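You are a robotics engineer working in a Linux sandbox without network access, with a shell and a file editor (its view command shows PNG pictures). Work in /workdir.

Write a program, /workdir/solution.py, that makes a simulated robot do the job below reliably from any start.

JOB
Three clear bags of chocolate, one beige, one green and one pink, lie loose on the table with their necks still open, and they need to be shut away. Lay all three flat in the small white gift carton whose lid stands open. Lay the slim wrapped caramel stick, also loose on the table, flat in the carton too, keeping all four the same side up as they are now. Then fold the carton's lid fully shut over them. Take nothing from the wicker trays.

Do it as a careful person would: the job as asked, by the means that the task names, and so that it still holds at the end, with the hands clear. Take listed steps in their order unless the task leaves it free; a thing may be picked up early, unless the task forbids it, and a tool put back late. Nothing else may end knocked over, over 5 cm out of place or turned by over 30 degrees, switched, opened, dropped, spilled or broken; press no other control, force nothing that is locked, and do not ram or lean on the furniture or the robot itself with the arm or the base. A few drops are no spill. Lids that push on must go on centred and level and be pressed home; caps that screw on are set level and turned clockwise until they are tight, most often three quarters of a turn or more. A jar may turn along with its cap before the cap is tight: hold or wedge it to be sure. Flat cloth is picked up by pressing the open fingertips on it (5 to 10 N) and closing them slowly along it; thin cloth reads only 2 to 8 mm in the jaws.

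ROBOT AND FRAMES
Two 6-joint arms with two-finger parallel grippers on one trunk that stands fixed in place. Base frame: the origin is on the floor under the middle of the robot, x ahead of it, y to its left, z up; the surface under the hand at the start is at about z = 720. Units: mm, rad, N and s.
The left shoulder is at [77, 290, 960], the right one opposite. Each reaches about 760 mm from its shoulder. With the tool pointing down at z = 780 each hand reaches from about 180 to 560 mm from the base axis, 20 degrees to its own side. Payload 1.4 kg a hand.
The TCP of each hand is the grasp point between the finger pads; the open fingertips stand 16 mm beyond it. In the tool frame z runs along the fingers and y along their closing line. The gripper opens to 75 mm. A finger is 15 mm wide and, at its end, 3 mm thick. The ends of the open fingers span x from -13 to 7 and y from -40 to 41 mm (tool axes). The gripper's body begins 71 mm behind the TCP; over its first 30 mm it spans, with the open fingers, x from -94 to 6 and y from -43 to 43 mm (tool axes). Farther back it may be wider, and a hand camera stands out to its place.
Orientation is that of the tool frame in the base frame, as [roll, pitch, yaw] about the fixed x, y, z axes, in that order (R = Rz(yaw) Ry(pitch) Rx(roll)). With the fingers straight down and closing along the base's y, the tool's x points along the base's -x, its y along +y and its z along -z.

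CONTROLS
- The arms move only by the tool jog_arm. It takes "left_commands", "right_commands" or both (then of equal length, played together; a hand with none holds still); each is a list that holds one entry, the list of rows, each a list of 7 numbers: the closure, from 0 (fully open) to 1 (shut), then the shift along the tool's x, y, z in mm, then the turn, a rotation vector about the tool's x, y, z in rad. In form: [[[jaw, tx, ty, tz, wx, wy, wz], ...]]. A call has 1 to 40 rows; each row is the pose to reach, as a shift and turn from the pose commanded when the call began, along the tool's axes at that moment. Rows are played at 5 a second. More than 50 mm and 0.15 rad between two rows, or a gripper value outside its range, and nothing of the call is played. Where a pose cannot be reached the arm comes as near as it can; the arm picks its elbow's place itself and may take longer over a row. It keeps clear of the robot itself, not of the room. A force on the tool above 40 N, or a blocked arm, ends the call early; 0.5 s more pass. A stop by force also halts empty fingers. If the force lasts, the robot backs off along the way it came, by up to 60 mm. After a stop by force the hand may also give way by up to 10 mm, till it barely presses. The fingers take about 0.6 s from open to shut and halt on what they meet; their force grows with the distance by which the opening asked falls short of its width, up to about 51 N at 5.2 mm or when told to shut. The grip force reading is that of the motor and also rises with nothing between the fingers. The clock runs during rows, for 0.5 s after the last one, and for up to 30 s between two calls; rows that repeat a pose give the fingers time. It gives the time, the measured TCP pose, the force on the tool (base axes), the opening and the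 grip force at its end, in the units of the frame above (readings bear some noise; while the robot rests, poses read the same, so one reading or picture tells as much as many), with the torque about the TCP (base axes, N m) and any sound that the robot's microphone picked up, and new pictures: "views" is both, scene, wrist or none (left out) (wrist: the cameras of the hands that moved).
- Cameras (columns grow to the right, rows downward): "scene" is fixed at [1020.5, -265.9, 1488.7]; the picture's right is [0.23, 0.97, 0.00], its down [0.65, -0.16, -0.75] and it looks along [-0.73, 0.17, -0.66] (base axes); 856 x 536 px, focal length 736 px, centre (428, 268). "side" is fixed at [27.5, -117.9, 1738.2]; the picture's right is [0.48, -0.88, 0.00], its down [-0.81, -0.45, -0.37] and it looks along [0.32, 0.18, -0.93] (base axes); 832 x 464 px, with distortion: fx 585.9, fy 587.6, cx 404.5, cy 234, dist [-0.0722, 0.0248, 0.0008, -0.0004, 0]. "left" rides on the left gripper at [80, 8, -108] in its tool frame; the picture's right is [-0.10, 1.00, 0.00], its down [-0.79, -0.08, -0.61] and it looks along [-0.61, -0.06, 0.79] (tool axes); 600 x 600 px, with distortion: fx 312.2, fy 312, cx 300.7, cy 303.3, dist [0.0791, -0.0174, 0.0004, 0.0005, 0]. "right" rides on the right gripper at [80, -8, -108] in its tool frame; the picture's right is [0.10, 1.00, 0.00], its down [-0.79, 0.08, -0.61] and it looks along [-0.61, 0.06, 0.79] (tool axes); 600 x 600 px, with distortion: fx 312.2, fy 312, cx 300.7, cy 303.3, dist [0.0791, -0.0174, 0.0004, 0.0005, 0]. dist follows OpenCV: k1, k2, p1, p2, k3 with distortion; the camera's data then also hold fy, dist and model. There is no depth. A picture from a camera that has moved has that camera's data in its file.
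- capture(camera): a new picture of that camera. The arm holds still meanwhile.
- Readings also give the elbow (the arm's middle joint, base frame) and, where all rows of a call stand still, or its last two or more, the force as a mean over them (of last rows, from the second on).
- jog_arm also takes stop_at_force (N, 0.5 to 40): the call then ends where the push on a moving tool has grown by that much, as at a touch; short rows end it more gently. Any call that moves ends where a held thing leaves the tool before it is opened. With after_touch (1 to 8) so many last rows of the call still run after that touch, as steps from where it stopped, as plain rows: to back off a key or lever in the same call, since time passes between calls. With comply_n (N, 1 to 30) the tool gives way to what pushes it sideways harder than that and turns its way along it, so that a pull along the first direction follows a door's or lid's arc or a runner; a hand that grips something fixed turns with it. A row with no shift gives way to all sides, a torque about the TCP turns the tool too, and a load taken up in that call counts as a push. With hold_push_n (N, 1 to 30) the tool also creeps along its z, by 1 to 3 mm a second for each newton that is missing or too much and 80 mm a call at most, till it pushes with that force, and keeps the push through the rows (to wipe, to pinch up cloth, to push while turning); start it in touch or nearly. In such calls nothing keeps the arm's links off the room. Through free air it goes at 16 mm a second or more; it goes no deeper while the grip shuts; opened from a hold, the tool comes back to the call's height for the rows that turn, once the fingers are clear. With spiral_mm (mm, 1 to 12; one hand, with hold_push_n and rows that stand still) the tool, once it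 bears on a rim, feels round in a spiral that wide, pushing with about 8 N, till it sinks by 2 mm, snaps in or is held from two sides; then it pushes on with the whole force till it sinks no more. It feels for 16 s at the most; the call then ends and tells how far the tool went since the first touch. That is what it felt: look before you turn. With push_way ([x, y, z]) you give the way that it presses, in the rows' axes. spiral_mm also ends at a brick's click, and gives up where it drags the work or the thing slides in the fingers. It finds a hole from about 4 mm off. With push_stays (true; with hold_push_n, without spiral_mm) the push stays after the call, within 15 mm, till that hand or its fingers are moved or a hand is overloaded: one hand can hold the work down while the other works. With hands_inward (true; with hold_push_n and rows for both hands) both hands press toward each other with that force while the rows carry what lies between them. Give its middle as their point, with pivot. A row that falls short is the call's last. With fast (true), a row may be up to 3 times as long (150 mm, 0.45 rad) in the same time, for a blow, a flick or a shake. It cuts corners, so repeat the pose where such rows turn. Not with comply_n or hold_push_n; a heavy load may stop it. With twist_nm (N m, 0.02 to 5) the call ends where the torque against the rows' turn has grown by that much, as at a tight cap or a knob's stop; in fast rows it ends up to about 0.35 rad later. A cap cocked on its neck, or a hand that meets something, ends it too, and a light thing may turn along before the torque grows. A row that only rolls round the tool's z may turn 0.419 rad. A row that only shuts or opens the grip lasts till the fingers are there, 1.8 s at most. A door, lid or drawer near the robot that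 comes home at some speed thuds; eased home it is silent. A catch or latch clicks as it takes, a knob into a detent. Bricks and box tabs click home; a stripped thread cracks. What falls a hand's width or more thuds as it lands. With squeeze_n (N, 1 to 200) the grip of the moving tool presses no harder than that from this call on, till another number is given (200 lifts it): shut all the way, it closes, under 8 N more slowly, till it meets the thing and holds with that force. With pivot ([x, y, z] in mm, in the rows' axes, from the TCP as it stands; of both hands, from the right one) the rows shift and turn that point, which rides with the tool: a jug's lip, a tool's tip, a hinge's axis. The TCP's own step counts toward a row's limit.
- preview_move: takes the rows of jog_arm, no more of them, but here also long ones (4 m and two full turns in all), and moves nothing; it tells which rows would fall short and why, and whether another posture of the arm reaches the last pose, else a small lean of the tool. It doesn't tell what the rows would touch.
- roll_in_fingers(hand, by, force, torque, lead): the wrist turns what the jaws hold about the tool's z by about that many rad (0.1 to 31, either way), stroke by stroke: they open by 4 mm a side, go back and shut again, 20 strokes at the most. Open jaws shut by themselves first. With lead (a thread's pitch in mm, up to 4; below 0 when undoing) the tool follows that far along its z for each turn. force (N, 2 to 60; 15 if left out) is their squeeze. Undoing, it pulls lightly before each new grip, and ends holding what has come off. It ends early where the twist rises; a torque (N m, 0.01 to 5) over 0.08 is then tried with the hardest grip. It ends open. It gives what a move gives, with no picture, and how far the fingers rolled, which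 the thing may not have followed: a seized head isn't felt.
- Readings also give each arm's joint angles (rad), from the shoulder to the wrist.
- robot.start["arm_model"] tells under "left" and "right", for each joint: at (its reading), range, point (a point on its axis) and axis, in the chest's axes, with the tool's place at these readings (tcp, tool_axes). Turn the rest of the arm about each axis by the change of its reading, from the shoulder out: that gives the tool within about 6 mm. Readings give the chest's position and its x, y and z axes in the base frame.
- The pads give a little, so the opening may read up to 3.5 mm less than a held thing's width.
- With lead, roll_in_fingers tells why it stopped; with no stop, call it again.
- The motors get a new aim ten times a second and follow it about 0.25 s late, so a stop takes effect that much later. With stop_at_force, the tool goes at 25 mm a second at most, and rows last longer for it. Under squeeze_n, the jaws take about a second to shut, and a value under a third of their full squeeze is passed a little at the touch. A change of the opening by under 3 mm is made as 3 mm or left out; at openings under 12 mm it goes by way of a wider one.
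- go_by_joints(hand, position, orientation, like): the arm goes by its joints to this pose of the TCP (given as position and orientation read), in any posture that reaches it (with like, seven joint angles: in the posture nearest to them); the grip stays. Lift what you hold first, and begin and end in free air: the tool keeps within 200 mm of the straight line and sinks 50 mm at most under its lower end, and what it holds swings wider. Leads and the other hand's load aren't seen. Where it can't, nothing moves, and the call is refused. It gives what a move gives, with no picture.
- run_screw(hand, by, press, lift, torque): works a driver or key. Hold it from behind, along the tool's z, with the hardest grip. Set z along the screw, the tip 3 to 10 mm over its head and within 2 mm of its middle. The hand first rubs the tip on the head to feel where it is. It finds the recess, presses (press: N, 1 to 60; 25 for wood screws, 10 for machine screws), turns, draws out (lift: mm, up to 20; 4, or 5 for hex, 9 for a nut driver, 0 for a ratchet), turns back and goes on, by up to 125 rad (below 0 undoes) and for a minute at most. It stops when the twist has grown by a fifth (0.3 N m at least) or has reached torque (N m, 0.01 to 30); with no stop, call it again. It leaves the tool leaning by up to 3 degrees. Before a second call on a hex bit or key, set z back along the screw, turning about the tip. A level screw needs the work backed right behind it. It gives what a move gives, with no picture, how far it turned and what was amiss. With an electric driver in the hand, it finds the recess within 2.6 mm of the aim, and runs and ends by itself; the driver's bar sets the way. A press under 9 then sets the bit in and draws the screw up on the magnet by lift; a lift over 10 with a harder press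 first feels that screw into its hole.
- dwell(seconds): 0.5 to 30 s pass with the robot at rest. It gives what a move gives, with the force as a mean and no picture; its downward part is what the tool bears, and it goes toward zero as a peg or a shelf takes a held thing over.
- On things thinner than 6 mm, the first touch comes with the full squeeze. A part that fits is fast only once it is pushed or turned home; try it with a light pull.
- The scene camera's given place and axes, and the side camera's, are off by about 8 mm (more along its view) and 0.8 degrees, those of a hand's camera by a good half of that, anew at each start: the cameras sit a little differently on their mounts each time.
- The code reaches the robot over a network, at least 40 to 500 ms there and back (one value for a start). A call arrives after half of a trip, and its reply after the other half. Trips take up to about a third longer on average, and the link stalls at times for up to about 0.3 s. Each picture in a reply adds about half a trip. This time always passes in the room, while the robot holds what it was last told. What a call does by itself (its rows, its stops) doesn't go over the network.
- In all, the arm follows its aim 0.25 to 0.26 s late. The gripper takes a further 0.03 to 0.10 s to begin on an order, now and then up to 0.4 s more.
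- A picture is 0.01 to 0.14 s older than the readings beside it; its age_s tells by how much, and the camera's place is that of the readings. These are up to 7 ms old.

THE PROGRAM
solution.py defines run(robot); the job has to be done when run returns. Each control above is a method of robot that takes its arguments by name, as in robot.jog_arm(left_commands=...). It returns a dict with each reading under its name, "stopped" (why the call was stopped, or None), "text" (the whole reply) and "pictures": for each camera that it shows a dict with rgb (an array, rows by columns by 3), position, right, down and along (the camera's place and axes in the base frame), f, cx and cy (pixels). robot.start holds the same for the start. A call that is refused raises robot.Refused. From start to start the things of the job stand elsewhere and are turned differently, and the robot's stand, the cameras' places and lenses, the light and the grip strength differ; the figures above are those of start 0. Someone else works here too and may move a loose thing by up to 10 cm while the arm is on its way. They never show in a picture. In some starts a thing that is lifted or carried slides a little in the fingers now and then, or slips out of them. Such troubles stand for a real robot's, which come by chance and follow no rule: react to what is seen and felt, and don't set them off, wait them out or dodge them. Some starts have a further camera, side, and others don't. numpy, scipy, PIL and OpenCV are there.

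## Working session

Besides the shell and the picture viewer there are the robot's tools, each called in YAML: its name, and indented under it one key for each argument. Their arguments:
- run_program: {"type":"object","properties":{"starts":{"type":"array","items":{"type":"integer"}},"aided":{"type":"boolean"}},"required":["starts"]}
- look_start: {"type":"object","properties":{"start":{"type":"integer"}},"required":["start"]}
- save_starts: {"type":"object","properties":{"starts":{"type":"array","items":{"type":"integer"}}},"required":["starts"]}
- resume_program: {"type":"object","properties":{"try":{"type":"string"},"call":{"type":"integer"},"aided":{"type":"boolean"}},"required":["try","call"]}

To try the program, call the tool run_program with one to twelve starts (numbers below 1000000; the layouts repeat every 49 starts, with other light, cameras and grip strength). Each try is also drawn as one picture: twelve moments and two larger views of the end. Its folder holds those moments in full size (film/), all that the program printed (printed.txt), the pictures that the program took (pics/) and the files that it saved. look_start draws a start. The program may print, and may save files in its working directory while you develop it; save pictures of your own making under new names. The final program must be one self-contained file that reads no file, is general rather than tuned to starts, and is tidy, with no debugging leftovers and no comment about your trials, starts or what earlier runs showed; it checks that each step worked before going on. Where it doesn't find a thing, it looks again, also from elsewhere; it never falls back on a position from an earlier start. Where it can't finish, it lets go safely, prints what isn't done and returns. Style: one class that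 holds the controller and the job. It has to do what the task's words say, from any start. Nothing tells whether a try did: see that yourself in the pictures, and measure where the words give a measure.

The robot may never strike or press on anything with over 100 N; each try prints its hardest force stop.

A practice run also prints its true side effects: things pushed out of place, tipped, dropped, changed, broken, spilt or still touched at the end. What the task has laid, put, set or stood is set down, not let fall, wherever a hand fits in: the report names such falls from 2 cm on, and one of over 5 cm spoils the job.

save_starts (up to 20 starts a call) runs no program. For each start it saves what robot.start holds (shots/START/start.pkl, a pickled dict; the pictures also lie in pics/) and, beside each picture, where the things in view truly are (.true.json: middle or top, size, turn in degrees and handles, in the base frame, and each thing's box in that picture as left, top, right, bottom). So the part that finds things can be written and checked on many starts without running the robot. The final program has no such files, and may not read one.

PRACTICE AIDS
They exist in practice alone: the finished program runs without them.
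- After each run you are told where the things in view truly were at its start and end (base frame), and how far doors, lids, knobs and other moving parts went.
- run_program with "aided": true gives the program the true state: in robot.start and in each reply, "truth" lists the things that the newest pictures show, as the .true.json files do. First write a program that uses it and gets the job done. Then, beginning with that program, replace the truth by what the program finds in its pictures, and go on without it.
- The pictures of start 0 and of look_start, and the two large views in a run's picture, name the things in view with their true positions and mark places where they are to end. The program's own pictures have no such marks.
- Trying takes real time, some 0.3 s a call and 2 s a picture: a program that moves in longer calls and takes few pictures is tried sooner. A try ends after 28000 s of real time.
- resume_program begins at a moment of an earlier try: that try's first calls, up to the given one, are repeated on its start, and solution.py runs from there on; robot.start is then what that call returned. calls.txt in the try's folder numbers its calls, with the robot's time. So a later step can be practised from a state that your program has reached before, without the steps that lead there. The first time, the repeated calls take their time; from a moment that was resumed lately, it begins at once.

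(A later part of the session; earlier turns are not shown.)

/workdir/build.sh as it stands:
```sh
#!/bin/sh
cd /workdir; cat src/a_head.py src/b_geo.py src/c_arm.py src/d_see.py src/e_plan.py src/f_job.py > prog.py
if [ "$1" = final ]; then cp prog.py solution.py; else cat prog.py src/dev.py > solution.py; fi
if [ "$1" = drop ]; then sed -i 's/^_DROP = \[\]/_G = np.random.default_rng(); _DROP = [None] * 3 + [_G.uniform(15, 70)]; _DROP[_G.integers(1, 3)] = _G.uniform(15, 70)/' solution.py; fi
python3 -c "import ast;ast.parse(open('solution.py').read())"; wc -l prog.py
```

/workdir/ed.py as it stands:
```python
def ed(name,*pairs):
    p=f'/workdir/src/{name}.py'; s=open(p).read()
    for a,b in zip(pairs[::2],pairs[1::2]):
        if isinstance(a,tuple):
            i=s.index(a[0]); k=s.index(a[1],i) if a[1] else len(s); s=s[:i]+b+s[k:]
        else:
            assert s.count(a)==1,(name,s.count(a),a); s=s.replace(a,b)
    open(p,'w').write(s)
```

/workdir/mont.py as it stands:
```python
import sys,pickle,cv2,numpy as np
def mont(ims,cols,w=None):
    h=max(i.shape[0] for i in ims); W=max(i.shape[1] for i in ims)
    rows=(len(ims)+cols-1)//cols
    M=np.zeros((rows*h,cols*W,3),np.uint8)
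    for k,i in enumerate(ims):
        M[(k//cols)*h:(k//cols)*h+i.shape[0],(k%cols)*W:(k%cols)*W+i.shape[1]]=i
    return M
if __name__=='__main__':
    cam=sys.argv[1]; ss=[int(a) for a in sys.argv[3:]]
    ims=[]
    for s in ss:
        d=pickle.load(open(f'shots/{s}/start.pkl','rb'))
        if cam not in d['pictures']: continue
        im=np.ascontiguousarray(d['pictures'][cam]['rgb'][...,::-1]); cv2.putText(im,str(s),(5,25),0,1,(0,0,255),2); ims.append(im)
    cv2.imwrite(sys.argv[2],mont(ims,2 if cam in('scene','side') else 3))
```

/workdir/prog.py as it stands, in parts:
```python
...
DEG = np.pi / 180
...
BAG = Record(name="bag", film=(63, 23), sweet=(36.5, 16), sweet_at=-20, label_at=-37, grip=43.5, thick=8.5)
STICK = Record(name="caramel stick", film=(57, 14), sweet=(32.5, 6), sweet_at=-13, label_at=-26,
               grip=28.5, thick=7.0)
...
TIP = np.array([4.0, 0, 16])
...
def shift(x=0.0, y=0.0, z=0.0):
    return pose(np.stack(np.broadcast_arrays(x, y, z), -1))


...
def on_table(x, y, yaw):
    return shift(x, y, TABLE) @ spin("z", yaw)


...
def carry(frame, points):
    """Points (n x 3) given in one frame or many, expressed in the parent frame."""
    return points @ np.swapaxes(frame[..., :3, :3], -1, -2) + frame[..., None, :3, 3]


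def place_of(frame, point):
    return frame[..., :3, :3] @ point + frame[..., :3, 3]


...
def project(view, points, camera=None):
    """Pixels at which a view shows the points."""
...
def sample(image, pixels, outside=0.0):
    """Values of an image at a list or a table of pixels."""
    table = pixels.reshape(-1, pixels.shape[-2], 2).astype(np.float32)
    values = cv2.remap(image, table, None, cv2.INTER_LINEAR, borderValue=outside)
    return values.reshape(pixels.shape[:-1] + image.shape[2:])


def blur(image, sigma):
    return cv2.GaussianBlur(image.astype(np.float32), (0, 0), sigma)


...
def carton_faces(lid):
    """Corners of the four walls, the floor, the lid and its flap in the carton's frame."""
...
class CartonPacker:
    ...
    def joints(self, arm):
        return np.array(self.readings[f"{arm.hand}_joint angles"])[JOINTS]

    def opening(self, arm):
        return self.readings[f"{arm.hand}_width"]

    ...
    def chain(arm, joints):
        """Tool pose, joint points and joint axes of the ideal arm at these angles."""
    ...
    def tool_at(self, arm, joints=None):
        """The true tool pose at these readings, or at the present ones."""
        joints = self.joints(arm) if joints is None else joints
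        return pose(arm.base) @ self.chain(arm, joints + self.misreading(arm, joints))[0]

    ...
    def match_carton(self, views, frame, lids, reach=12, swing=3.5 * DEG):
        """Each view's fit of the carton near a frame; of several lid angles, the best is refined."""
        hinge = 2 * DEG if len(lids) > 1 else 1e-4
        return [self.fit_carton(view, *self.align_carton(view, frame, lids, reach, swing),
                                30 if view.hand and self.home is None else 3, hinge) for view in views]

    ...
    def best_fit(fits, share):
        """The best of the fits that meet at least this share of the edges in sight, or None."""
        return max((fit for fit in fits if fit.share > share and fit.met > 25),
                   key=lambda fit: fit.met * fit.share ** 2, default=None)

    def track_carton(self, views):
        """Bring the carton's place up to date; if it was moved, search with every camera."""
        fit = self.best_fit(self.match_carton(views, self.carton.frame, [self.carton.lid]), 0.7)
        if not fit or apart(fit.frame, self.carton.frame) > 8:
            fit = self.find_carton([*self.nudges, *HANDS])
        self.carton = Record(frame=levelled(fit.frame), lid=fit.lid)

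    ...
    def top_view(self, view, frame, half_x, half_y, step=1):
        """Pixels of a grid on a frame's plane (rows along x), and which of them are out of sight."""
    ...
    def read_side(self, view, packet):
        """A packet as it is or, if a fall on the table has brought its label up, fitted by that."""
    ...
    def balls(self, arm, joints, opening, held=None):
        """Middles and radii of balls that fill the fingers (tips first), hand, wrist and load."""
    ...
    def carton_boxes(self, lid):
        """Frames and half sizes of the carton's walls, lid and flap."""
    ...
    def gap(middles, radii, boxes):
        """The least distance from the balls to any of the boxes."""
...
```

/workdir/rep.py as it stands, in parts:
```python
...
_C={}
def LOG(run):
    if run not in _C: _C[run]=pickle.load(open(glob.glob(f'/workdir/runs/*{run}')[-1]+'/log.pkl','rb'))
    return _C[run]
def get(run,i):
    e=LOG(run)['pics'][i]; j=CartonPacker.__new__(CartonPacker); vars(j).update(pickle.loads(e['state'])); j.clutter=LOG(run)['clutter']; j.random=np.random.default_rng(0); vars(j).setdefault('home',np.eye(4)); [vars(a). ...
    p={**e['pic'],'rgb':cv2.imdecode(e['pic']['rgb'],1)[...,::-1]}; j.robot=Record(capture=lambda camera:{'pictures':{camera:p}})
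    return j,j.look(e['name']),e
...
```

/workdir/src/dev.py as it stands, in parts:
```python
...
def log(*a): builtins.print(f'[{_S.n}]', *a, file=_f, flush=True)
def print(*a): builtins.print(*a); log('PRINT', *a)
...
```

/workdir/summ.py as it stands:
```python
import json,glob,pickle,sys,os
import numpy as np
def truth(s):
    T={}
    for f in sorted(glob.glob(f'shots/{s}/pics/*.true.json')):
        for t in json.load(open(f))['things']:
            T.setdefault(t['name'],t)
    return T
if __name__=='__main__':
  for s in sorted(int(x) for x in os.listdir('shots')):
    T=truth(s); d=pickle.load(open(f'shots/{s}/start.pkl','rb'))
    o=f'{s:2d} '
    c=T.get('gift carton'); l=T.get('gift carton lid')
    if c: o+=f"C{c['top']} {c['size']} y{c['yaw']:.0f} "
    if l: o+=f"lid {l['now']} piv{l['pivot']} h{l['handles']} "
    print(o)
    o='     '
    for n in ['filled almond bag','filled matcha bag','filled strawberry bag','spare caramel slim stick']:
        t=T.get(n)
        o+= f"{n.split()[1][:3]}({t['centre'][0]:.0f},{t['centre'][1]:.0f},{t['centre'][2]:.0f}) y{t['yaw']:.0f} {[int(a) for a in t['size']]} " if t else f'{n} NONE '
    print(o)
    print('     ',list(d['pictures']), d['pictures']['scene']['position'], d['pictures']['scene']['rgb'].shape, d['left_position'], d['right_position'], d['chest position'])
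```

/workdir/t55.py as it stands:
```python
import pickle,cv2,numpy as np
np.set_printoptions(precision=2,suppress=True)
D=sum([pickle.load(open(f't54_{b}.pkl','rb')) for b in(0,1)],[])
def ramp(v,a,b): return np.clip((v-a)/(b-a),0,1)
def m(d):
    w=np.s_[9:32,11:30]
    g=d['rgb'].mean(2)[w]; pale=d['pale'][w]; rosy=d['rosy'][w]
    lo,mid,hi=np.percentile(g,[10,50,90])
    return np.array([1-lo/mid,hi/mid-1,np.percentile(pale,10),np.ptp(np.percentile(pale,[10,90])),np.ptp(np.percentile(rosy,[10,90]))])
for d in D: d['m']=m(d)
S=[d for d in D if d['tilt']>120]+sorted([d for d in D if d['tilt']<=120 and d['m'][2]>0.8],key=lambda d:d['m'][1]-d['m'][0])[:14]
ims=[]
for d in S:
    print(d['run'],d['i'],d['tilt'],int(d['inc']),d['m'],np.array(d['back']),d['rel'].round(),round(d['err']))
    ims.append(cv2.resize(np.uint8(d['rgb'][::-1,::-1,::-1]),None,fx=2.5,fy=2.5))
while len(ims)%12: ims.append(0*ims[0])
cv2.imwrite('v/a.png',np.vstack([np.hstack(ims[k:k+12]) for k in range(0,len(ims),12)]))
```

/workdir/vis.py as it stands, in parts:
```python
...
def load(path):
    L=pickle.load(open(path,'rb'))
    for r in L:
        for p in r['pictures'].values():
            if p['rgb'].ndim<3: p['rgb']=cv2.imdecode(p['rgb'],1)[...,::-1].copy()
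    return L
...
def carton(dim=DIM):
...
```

```bash
cd /workdir && export OMP_NUM_THREADS=1 OPENBLAS_NUM_THREADS=1; awk -F'[][]' '$2>=80 && $2<=104' runs/043_start2010/out.txt | cut -c1-120 | uniq; python3 - <<'E'
from rep import *
run='043_start2010'; L=LOG(run)
j,v,e=get(run,34)
for m in L['moves']:
    if 86<=m['n']<=104:
        a=j.arms[m['hand']]; W=np.vstack([m['here'],m['W']]); Q=np.concatenate([np.linspace(p,q,12) for p,q in zip(W,W[1:])])
        mid,r=j.balls(a,Q,70.0); B=j.carton_boxes(j.carton.lid)[4:]
        g=np.array([j.gap(mid[:,k:k+1],r[k:k+1],B) for k in range(len(r))]); k,s=np.unravel_index(g.argmin(),g.shape)
        print(m['n'],m['hand'],m['why'],f'gap{g.min():.1f} ball{k} at{s}/{len(Q)}',end=' | ')
a=j.arms[v.name]; print(); print(carry(inv(j.carton.frame),j.chain(a,j.joints(a))[1]).round(), place_of(inv(j.carton.frame)@j.tool_at(a),TIP))
print('lid corners in tool',carry(inv(j.tool_at(a))@j.carton.frame,carton_faces(j.carton.lid)[5:].reshape(-1,3))[[2,3,6,7]].round())
E
sed -n '92p;100p' runs/043_start2010/calls.txt; ls runs/043_start2010/film | head -14 | tr '\n' ' '; python3 rep.py 043_start2010 29 34 35
```

```text
[80] best_packet p28 refind o0.32 s0.38 r0.03 t0.65 ERR almond [67.2 12.6 17. ]/3.0 sz8 tilt0
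[80] PRINT Setback: the bag is not where it was seen.
[87] track_carton [415.   79.9 720. ]/-3.3 lid121.0 ERR [-0.1  1.9  0. ]/-0.3
[87] note_packets p32 bag 2.12 [475. -87.] | car 2.03 [633. 190.] | bag 1.62 [428. 258.] | car 1.35 [771. 343.]
[87] plan_grip 0.4 right p15 s-10 l0 a-12 w74 
[89] best_packet p33 refind o0.69 s0.63 r0.04 t1.23 ERR almond [4.9 1.4 8. ]/-0.0 sz8 tilt0
[89] plan_grip 0.2 right p15 s0 l0 a-12 w70 
[92] best_packet p34 refind o0.69 s0.75 r0.05 t1.34 ERR almond [3.9 1.4 5. ]/-0.0 sz8 tilt0
[101] lower h1.6 d[-0.8 -0.6] rot[-0.1  0.2  0.1] F[2.7, 2.5, 1.2]
[102] set_jaw w43.5
[104] fit_packet p35 pick o0.37 s0.72 r0.05 c1.00 t1.57 moved[-3. -0.  0.]/0.0 ERR almond [ 1.6  2.  -0.2]/-0.1 sz8 tilt
[104] fit_packet p35 pick o0.39 s0.79 r0.05 c1.00 t1.67 moved[-8.  0.  0.]/0.0 ERR almond [-3.4  2.  -0.3]/-0.1 sz8 tilt
87 right travel gap46.7 ball20 at59/60 | 90 right travel gap13.0 ball20 at59/60 | 92 right slide gap8.3 ball20 at0/12 | 93 right slide gap12.5 ball20 at11/12 | 94 right slide gap12.5 ball20 at11/12 | 95 right lower gap12.7 ball20 at0/12 | 96 right lower gap13.5 ball20 at0/12 | 97 right lower gap14.8 ball20 at0/12 | 98 right lower gap15.8 ball20 at0/12 | 99 right lower gap16.4 ball20 at0/12 | 102 right lift gap12.8 ball20 at18/24 | 104 right travel gap14.2 ball20 at0/60 | 
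[[-333. -400.  199.]
 [-316. -389.  240.]
 [-143. -288.  411.]
 [  51. -174.  297.]
 [ 104. -143.  239.]
 [  81. -155.  193.]] [  79.26 -159.41   36.72]
lid corners in tool [[ -83.   58.  -60.]
 [-147.  205.  -42.]
 [ -72.   66.  -70.]
 [-135.  209.  -52.]]
92 258.0 s capture
100 266.5 s jog_arm
00_0s.png 01_67s.png 02_123s.png 03_212s.png 04_283s.png 05_426s.png 06_541s.png 07_771s.png 08_871s.png 09_1053s.png 10_1167s.png 11_1340s.png 
```

View /workdir/v/a.png

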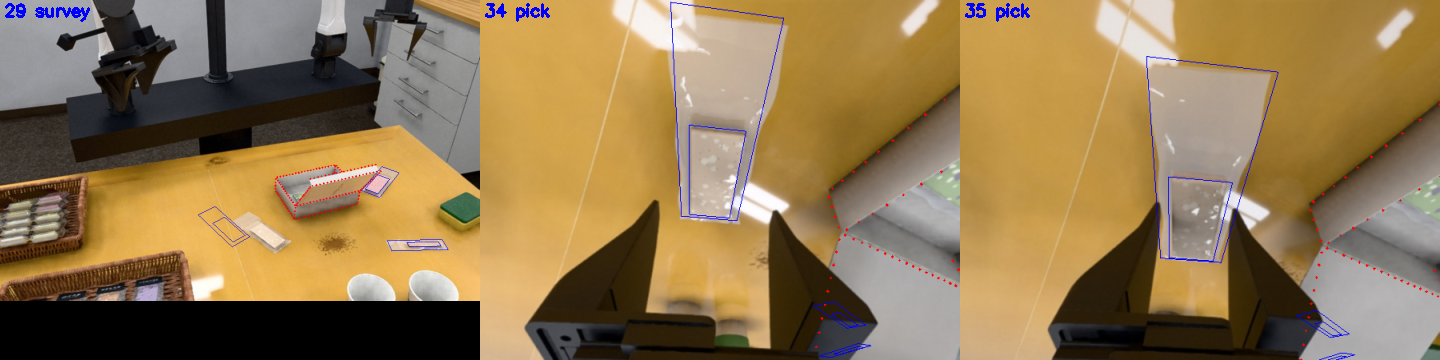

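```bash
cd /workdir && export OMP_NUM_THREADS=1 OPENBLAS_NUM_THREADS=1; cat > t52.py <<'E'
from rep import *
ims=[]
for run,i,h in (('043_start2010',29,'right'),('043_start2010',30,'right'),('043_start2010',30,'left'),('043_start2001',0,'right'),('043_start2001',0,'left'),('043_start2016',0,'right')):
    j,v,e=get(run,i); a=j.arms[h]; T=j.tool_at(a)
    c=project(v,place_of(T,[-30,0,-50])).astype(int); K=2.6; R=80
    im=cv2.warpAffine((255*(v.rgb[...,::-1]/255)**.5).astype(np.uint8),np.array([[K,0,K*(R-c[0])],[0,K,K*(R-c[1])]]),(int(2*K*R),)*2,flags=cv2.INTER_CUBIC)
    for s in (1,-1):
        P=(np.array([[7,0,-62],[7,33,-62],[-85,33,-62],[-85,0,-62],[7,0,-62],[7,0,16],[7,33,-62]])+[0,j.opening(a)/2,0])*[1,s,1]
        cv2.polylines(im,[np.int32((project(v,carry(T,P))-c+R)*K)],False,(0,0,255),1)
    ims.append(im)
cv2.imwrite('v/a.png',mont(ims,3))
E
python3 t52.py; python3 - <<'E'
import pickle,glob
n=0
for f in sorted(glob.glob('/workdir/runs/0[234]*/log.pkl')):
    try: P=pickle.load(open(f,'rb'))['pics']
    except Exception: continue
    t=[e['truth'].get('gift carton lid',{}).get('now',0) for e in P]
    n+=max(t)>0
    if max(t)>123: print(f.split('/')[-2],max(t),P[[x>123 for x in t].index(True)]['why'],end='; ')
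print(n)
E
```

```text
021_start67 150.0 pick; 043_start2010 142.8 pick; 60
```

View /workdir/v/a.png

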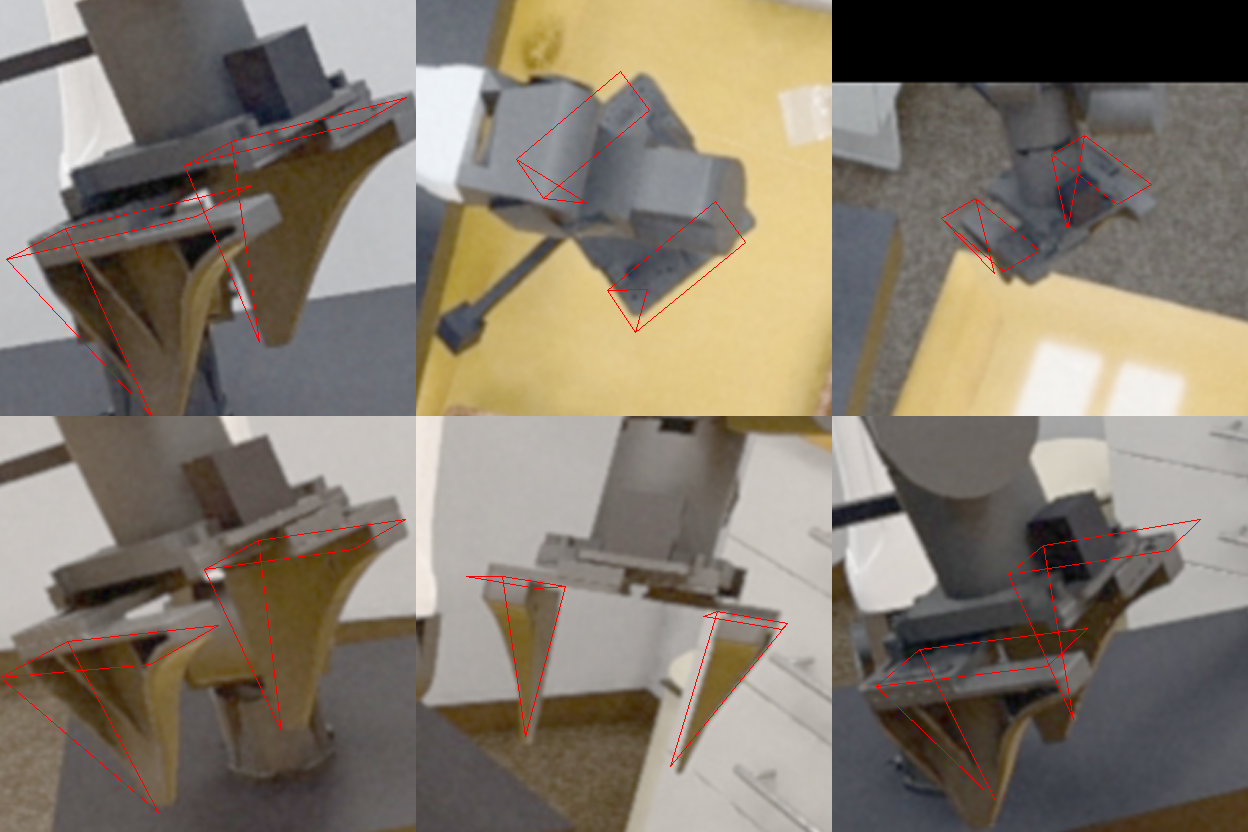

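```bash
cd /workdir && export OMP_NUM_THREADS=1 OPENBLAS_NUM_THREADS=1; cp prog.py prog_old.py; python3 - <<'E'
from ed import ed
ed('a_head','''[-4, 5, -38, 11], [-42, 5, -38, 11],
                         [-8, 5, -60, 15], [-42, 5, -60, 15], [-70, 5, -64, 14]])''','''[-4, 8, -38, 12], [-42, 6, -38, 11],
                         [-6, 12, -60, 16], [-40, 12, -60, 16], [-74, 12, -63, 16]])''')
ed('d_see','''        pixels = self.top_view(view, packet.frame @ shift(z=shape.thick - 1), 80, 13)[0]
        shade = np.log(sample(view.rgb, pixels).mean(2) + 1)
        maps = shade, abs(shade - blur(shade, 3)), sample(view.pale, pixels), sample(view.rosy, pixels)
        shade, fine, pale, rosy = (sliding_window_view(m, (21, 17)).reshape(-1, 21 * 17) for m in maps)
''','''        pixels, hidden = self.top_view(view, packet.frame @ shift(z=shape.thick - 1), 80, 13)
        shade, pale, rosy = (sample(m, pixels) for m in (np.log(view.rgb.mean(2) + 1), view.pale, view.rosy))
        shade, fine, pale, rosy, hidden = (sliding_window_view(m, (21, 17)).reshape(-1, 21 * 17)
                                           for m in (shade, abs(shade - blur(shade, 3)), pale, rosy, hidden))
''','''(pale.std(1) + rosy.std(1) < 0.04)
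''','''(pale.std(1) + rosy.std(1) < 0.04) & (hidden.mean(1) < 0.5)
''','''    def track_carton(self, views):
        """Bring the carton's place up to date; if it was moved, search with every camera."""
        fit = self.best_fit(self.match_carton(views, self.carton.frame, [self.carton.lid]), 0.7)
''','''    def track_carton(self, views, share):
        """Bring the carton's place up to date; if it or its lid was moved, search with every camera."""
        fit = self.best_fit(self.match_carton(views, self.carton.frame, [self.carton.lid]), share)
''')
ed('f_job','self.track_carton(views)','self.track_carton(views, 0.83)','self.track_carton([view])','self.track_carton([view], 0.7)','np.arange(40, 125, 6)','np.arange(40, 151, 6)')
E
./build.sh; cat > t53.py <<'E'
from rep import *
import rep,re
from multiprocessing import Pool
G={}; exec(open('prog_old.py').read(),G)
N=['filled almond bag', 'filled matcha bag', 'filled strawberry bag', 'spare caramel slim stick']
def one(run):
    out=[];sh=[]
    try: P=LOG(run)['pics']
    except Exception: return out,sh
    for i,e in enumerate(P):
        if e['why']=='survey' and P[i-1]['why']!='survey' and len(sh)<2:
            V=[get(run,k) for k in range(i,min(i+4,len(P))) if P[k]['why']=='survey' and P[k]['name']!='side']; j=V[0][0]
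            sh.append(max(f.share for f in j.match_carton([x[1] for x in V],j.carton.frame,[j.carton.lid]) if f.met>25))
        if e['why'] not in('find_stray','refind','pick') or not e['truth']: continue
        j,v,e=get(run,i); j.slips=1
        if j.arms[v.name].held: continue
        for n in N:
            T=e['truth'].get(n)
            if not T or T['centre'][2]>727: continue
            f=on_table(*T['centre'][:2],(T['yaw']+90)*DEG); u=project(v,f[:3,3])
            if not(150<u[0]<450 and 60<u[1]<400) or not 0<place_of(inv(v.camera),f[:3,3])[2]<380: continue
            p=Record(shape=STICK if 'stick' in n else BAG,frame=f)
            j.fit_packet=lambda *a:None
            out.append((run,i,T['tilt']>90,G['CartonPacker'].read_side(j,v,p) is None,j.read_side(v,p) is None))
    rep._C.clear()
    return out,sh
runs=[f.split('/')[-2] for f in sorted(glob.glob('/workdir/runs/0[234]*/log.pkl'))]
with Pool(3) as p: R=p.map(one,runs,1)
O=sum([r[0] for r in R],[]); S=np.sort(sum([r[1] for r in R],[]))
print('shares',len(S),S[:15])
for fl in (0,1):
    o=[x for x in O if x[2]==fl]; print('flipped' if fl else 'upright',len(o),'old',sum(x[3] for x in o),'new',sum(x[4] for x in o))
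print([x[:2] for x in O if x[4] and not x[2]])
E
time python3 t53.py
```

```text
1603 prog.py
shares 118 [0.92 0.94 0.94 0.94 0.95 0.95 0.95 0.96 0.96 0.96 0.96 0.96 0.96 0.96 0.96]
upright 639 old 10 new 8
flipped 92 old 92 new 92
[('020_start74', 19), ('033_start1036', 42), ('040_start2015', 108), ('043_start2010', 106), ('043_start2010', 107), ('043_start2010', 112), ('043_start2010', 113), ('043_start2016', 72)]
real	1m6.292s
user	2m7.476s
sys	0m2.704s
```

```bash
cd /workdir && export OMP_NUM_THREADS=1 OPENBLAS_NUM_THREADS=1; cat > t54.py <<'E'
from rep import *
N=['filled almond bag', 'filled matcha bag', 'filled strawberry bag', 'spare caramel slim stick']
ims=[]
for run,i in [('020_start74', 19), ('033_start1036', 42), ('040_start2015', 108), ('043_start2010', 106), ('043_start2010', 107), ('043_start2010', 112), ('043_start2010', 113), ('043_start2016', 72)]:
    j,v,e=get(run,i); j.slips=1
    for n in N:
        T=e['truth'].get(n)
        if not T or T['centre'][2]>727: continue
        f=on_table(*T['centre'][:2],(T['yaw']+90)*DEG); p=Record(shape=STICK if 'stick' in n else BAG,frame=f)
        j.fit_packet=lambda v,s,fr,*a:Record(at=place_of(inv(f)@fr,[s.label_at,0,0]))
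        r=j.read_side(v,p)
        if r is p: continue
        px,h=j.top_view(v,f@shift(z=6),85,25,0.5); im=np.ascontiguousarray(sample(v.rgb,px)[...,::-1]).astype(np.uint8)
        cv2.circle(im,(int(50+2*r.at[1]),int(170+2*r.at[0])),30,(0,0,255),1); cv2.putText(im,f"{i} t{T['tilt']}",(2,12),0,.4,(255,0,0),1); ims.append(im)
cv2.imwrite('v/a.png',mont(ims,len(ims)))
E
python3 t54.py
```

```text
(no output)
```

View /workdir/v/a.png

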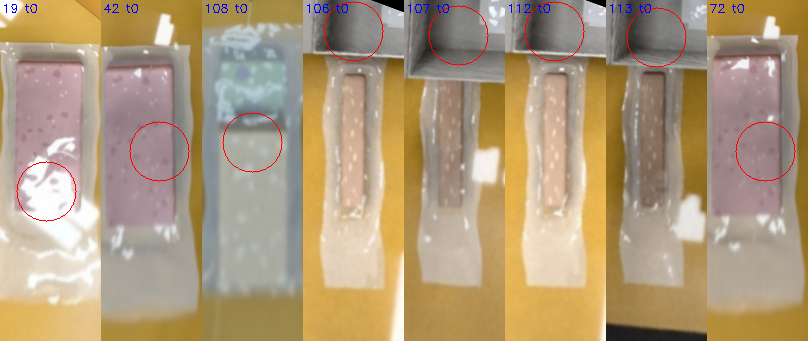

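```bash
cd /workdir && export OMP_NUM_THREADS=1 OPENBLAS_NUM_THREADS=1; python3 - <<'E'
s=open('t53.py').read()
s=s.replace("G={}; exec(open('prog_old.py').read(),G)","G={}; exec(open('prog.py').read().replace('        x, y = (along[printed]','        return np.array([printed.sum()]+[m[printed].mean() for m in (rosy.mean(1),np.exp(middling),np.exp(middling)/view.light,middling-dark,bright-middling,fine.mean(1),pale.mean(1))])\\n        x, y = (along[printed]'),G)")
s=s.replace("and len(sh)<2","and 0").replace("G['CartonPacker'].read_side(j,v,p) is None,j.read_side(v,p) is None","G['CartonPacker'].read_side(j,v,p)")
s=s[:s.index('O=sum')]+'''O=[o for r in R for o in r[0] if isinstance(o[3],np.ndarray)]
print('n rosy mid mid/light m-d b-m fine pale')
print(np.percentile([o[3] for o in O if o[2]],[0,3,10,50,90,97,100],axis=0))
for o in O:
    if not o[2]: print(o[1],o[3])
'''
open('t55.py','w').write(s)
E
python3 t55.py
```

```text
n rosy mid mid/light m-d b-m fine pale
[[ 24.    -0.09 136.92   0.85   0.22   0.01   0.05   0.94]
 [ 46.46  -0.08 155.86   0.99   0.23   0.01   0.05   0.94]
 [ 55.    -0.07 176.73   1.03   0.26   0.04   0.06   0.95]
 [ 72.5   -0.02 204.07   1.13   0.34   0.07   0.09   1.01]
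 [ 91.9    0.   237.83   1.21   0.39   0.1    0.11   1.08]
 [ 97.27   0.   250.85   1.26   0.42   0.11   0.12   1.16]
 [ 98.     0.   253.35   1.33   0.43   0.12   0.13   1.17]]
19 [ 21.     0.01 253.39   1.24   0.16   0.01   0.05   1.  ]
42 [ 23.     0.13 150.09   0.9    0.19   0.03   0.03   0.97]
108 [ 33.    -0.02 170.13   1.04   0.29   0.05   0.04   0.92]
106 [ 20.     0.   121.09   0.56   0.42   0.17   0.05   0.96]
107 [ 30.     0.   120.61   0.62   0.28   0.11   0.04   0.96]
112 [ 21.     0.   122.64   0.55   0.43   0.19   0.06   0.96]
113 [ 83.     0.   110.94   0.59   0.34   0.16   0.05   0.96]
72 [ 18.     0.14 140.59   0.86   0.2    0.04   0.03   0.94]
```

```bash
cd /workdir && export OMP_NUM_THREADS=1 OPENBLAS_NUM_THREADS=1; python3 - <<'E'
from ed import ed
ed('d_see',('        white = (pale.min(1) > 0.87)','        if printed.sum()'),'''        white = (pale.min(1) > 0.87) & (pale.std(1) + rosy.std(1) < 0.04) & (rosy.mean(1) < 0.08)
        white &= (hidden.mean(1) < 0.5) & (middling > np.log(0.75 * view.light))
        printed = white & (middling - dark > np.maximum(bright - middling + 0.12, 0.19)) & (fine.mean(1) > 0.03)
'''.replace("printed = white & (middling - dark > np.maximum(bright - middling + 0.12, 0.19)) & (fine.mean(1) > 0.03)","printed = white & (fine.mean(1) > 0.03) & (middling - dark > (bright - middling).clip(0.07) + 0.12)"))
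E
./build.sh; awk 'length>110' prog.py; python3 t53.py; head -c 1500 dry.py
```

```text
1604 prog.py
shares 118 [0.92 0.94 0.94 0.94 0.95 0.95 0.95 0.96 0.96 0.96 0.96 0.96 0.96 0.96 0.96]
upright 639 old 10 new 1
flipped 92 old 92 new 92
[('040_start2015', 108)]
from rep import *
import rep,builtins
from summ import truth
N={'filled almond bag':BAG,'filled matcha bag':BAG,'filled strawberry bag':BAG,'spare caramel slim stick':STICK}
class Dry(CartonPacker):
    def follow(s,a,W,pace):
        q=np.zeros(7); q[JOINTS]=W[-1]; s.readings[a.hand+'_joint angles']=q
    def lower(s,a,t,d=0,firm=1): s.follow(a,[s.joints_for(a,t)[0]],0); return 0
    def set_jaw(s,a,w): a.jaw=w; s.readings[a.hand+'_width']=w or (s.cur.shape.grip if s.cur else 0)
    def look(s,n): return None
    def refind(s,*a): pass
    def check_hold(s,*a): pass
    def see_lid(s,a): s.travel(a,s.viewpoints(a,place_of(s.carton.frame,[0,0,RIM]))[0])
    def survey(s): s.make_way(); return []
    def toll(s,a,w):
        c,l=super().toll(a,w); s.nt+=1; s.lack=l[c.argmin()]; return c,l
    def route(s,a,g):
        s.nt=0; r=super().route(a,g); s.o+=f' [{s.nt}:{s.lack:.0f}]' if s.nt>3 else ''
        if a.held:
            z=max(place_of(s.tool_at(a,np.linspace(p,q,8)),TIP)[:,2].max() for p,q in zip(r,r[1:]))-TABLE; s.o+=f' ^{z:.0f}' if z>100 else ''
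        return r
    def plan_fold(s): r=super().plan_fold(); s.o+=f' F{r.cost:.1f}'; return r
    def shove_carton(s,w):
        p=s.plan_shove(w); s.o+=f' SHOVE{p.cost:.1f}'; r=super().shove_carton(w)
        if r: d=(p.tools[1]-p.tools[0])[:3,3]; s.carton.frame=pose(d/norm(d)*33)@s.carton.frame
        return r
    def plan_nudge(s,p,l):
        r=super().plan_nudge(p,l); s.o+=f' n({l:.1f})'
        if r: r.p=p
        retur
```

```bash
cd /workdir && export OMP_NUM_THREADS=1 OPENBLAS_NUM_THREADS=1; tail -c +1500 dry.py | tail -n +2 | cut -c1-220; (time timeout 560 python3 dry.py > dry_new.txt 2>&1) 2>&1 | grep real; wc -l dry_new.txt; ls -t *.txt | head -5
```

```text
    def push(s,p,deep):
        super().push(p,deep); d=(p.tools[1]-p.tools[0])[:3,3]
        if deep:
            drag=norm(place_of(p.tools[0],TIP)-place_of(p.p.frame,[p.p.shape.sweet_at,0,0]))<3
            p.p.frame=pose(d/norm(d)*(2*norm(d)-10))@p.p.frame; s.o+=(' DRAG' if drag else ' NUDGE')+f'{2*norm(d):.0f}/{p.cost:.1f}'
    def prepare(s):
        s.home=s.carton.frame
        s.make_way()
        for a in s.arms.values():
            c=s.viewpoints(a,place_of(s.carton.frame,[15,0,55])); s.travel(a,c[0]); s.park(a)
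    def pick(s,p,b):
        s.cur=p; s.o+=f" |{b.cost:.1f}{b.arm.hand[0]}"+(f" p{np.arcsin(-b.hold[2,0])/DEG:.0f} s{wrap(np.arctan2(b.grip[1,1],b.grip[0,1])-np.pi/2,np.pi)/DEG:.0f}" if b.cost>2 else '')+('' if b.spot is None else ' RELAY');
    def part_with(s,a,f): super().part_with(a,f); s.last=s.stray; s.cur=None
    def set_aside(s,a,sp): super().set_aside(a,sp); s.loose.append(Record(frame=levelled(s.last.frame),shape=s.last.shape,score=2,rosy=0))
    def lay(s,a):
        h,level=a.held,s.stack_height(); tool=s.landing(a,None)
        s.travel(a,s.joints_for(a,shift(*20*tool[:2,0],RIM+28-level)@tool)[0]); s.set_down(a,s.landing(a,None),RIM+16-level)
        return Record(frame=shift(z=level)@levelled(s.stray.frame),shape=h.shape,sweet=1)
def setup(s,noise=0):
    d=pickle.load(open(f'shots/{s%100}/start.pkl','rb')); j=Dry(Record(start=d,Refused=KeyError,capture=lambda camera:d)); T=truth(s%100); g=T['gift carton']; gc=g.get('top',g.get('centre'))
    j.carton=Record(frame=on_table(*gc[:2],g['yaw']*DEG),lid=LID_OPEN); j.o=f'{s:2d}'; j.cur=None
    j.loose=[Record(frame=on_table(*T[n]['centre'][:2],(T[n]['yaw']+90)*DEG),shape=N[n],score=2,rosy=0) for n in N]
    h=np.zeros((73,133)); h[:12]=1; h[:,:26]=120
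    j.clutter=10*np.array([cv2.distanceTransform(np.uint8(h<=20*l),cv2.DIST_L2,5).clip(0,99)-cv2.distanceTransform(np.uint8(h>20*l),cv2.DIST_L2,5) for l in range(15)])
    if os.path.exists(f'/workdir/clut/{s%100}.pkl'): j.clutter=pickle.load(open(f'/workdir/clut/{s%100}.pkl','rb')); j.o+='*'
    if s>=100:
        for a in j.arms.values(): a.offset=np.random.default_rng(s).normal(0,1,6)*MISREAD; a.base+=(j.chain(a,HOME)[0]-j.tool_at(a,HOME))[:3,3]
    if s>=200:
        r=np.random.default_rng(s)
        for p in j.loose:
            for _ in range(30):
                w=r.uniform(0,7); f=shift(*r.uniform(50,100)*np.array([np.cos(w),np.sin(w)]))@p.frame@spin('z',r.normal(0,.3)); o=carry(f,outline_of(p.shape))
                if j.gap(o,14,j.neighbours(p))>0 and j.clutter[1][j.cells(o)].min()>10 and o[:,0].min()>165 and f[0,3]>190 and not j.in_carton(f) and min(apart(f,pose(a.points[0])) for a in j.arms.values())<630: p.frame=
    return j
def one(s):
    j=setup(s); t=time.time()
    def p(x): j.o+=' '+x
    rep.print=p; j.run(); return j.o.replace('The job is done.','ok')[:330]+f' {time.time()-t:.0f}s'
if __name__=='__main__':
    from multiprocessing import Pool
    for o in Pool(2).imap(one,[int(a) for a in sys.argv[1:]] or range(49)): print(o,flush=True)
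real	9m20.015s
33 dry_new.txt
dry_new.txt
```

```bash
cd /workdir && export OMP_NUM_THREADS=1 OPENBLAS_NUM_THREADS=1; timeout 570 python3 dry.py $(seq 33 48) >> dry_new.txt 2>&1; grep -c " ok " dry_new.txt; grep "Setback\|SHOVE\|Not done\|RELAY\|F[2-9]" dry_new.txt | cut -c1-210; echo nudges $(grep -o "NUDGE\|DRAG" dry_new.txt | wc -l)
```

```text
49
 4* |0.0r |0.0l |1.8r |0.0l Finf SHOVE0.6 F1.9 ok 24s
 7* |0.6r |0.9r n(3.1) NUDGE75/0.1 |0.6r ^146 n(3.5) NUDGE75/0.1 n(1.3) |3.3l p7 s0 RELAY |0.5r ^101 F0.1 ok 85s
14* |0.0l |0.2r |0.3r |0.0l Finf SHOVE0.6 F0.9 ok 25s
29* |0.2l |1.7l ^116 n(3.1) |3.1r p7 s0 RELAY |0.0l ^102 |0.4l ^115 F0.0 ok 41s
30 |0.0l |0.2l |0.3r |0.0l Finf SHOVE0.6 F0.8 ok 24s
nudges 25
```

```bash
cd /workdir && rm -rf runs/*/pics src_v7; cp -r src src_v7; ./build.sh
```

```text
1604 prog.py
```

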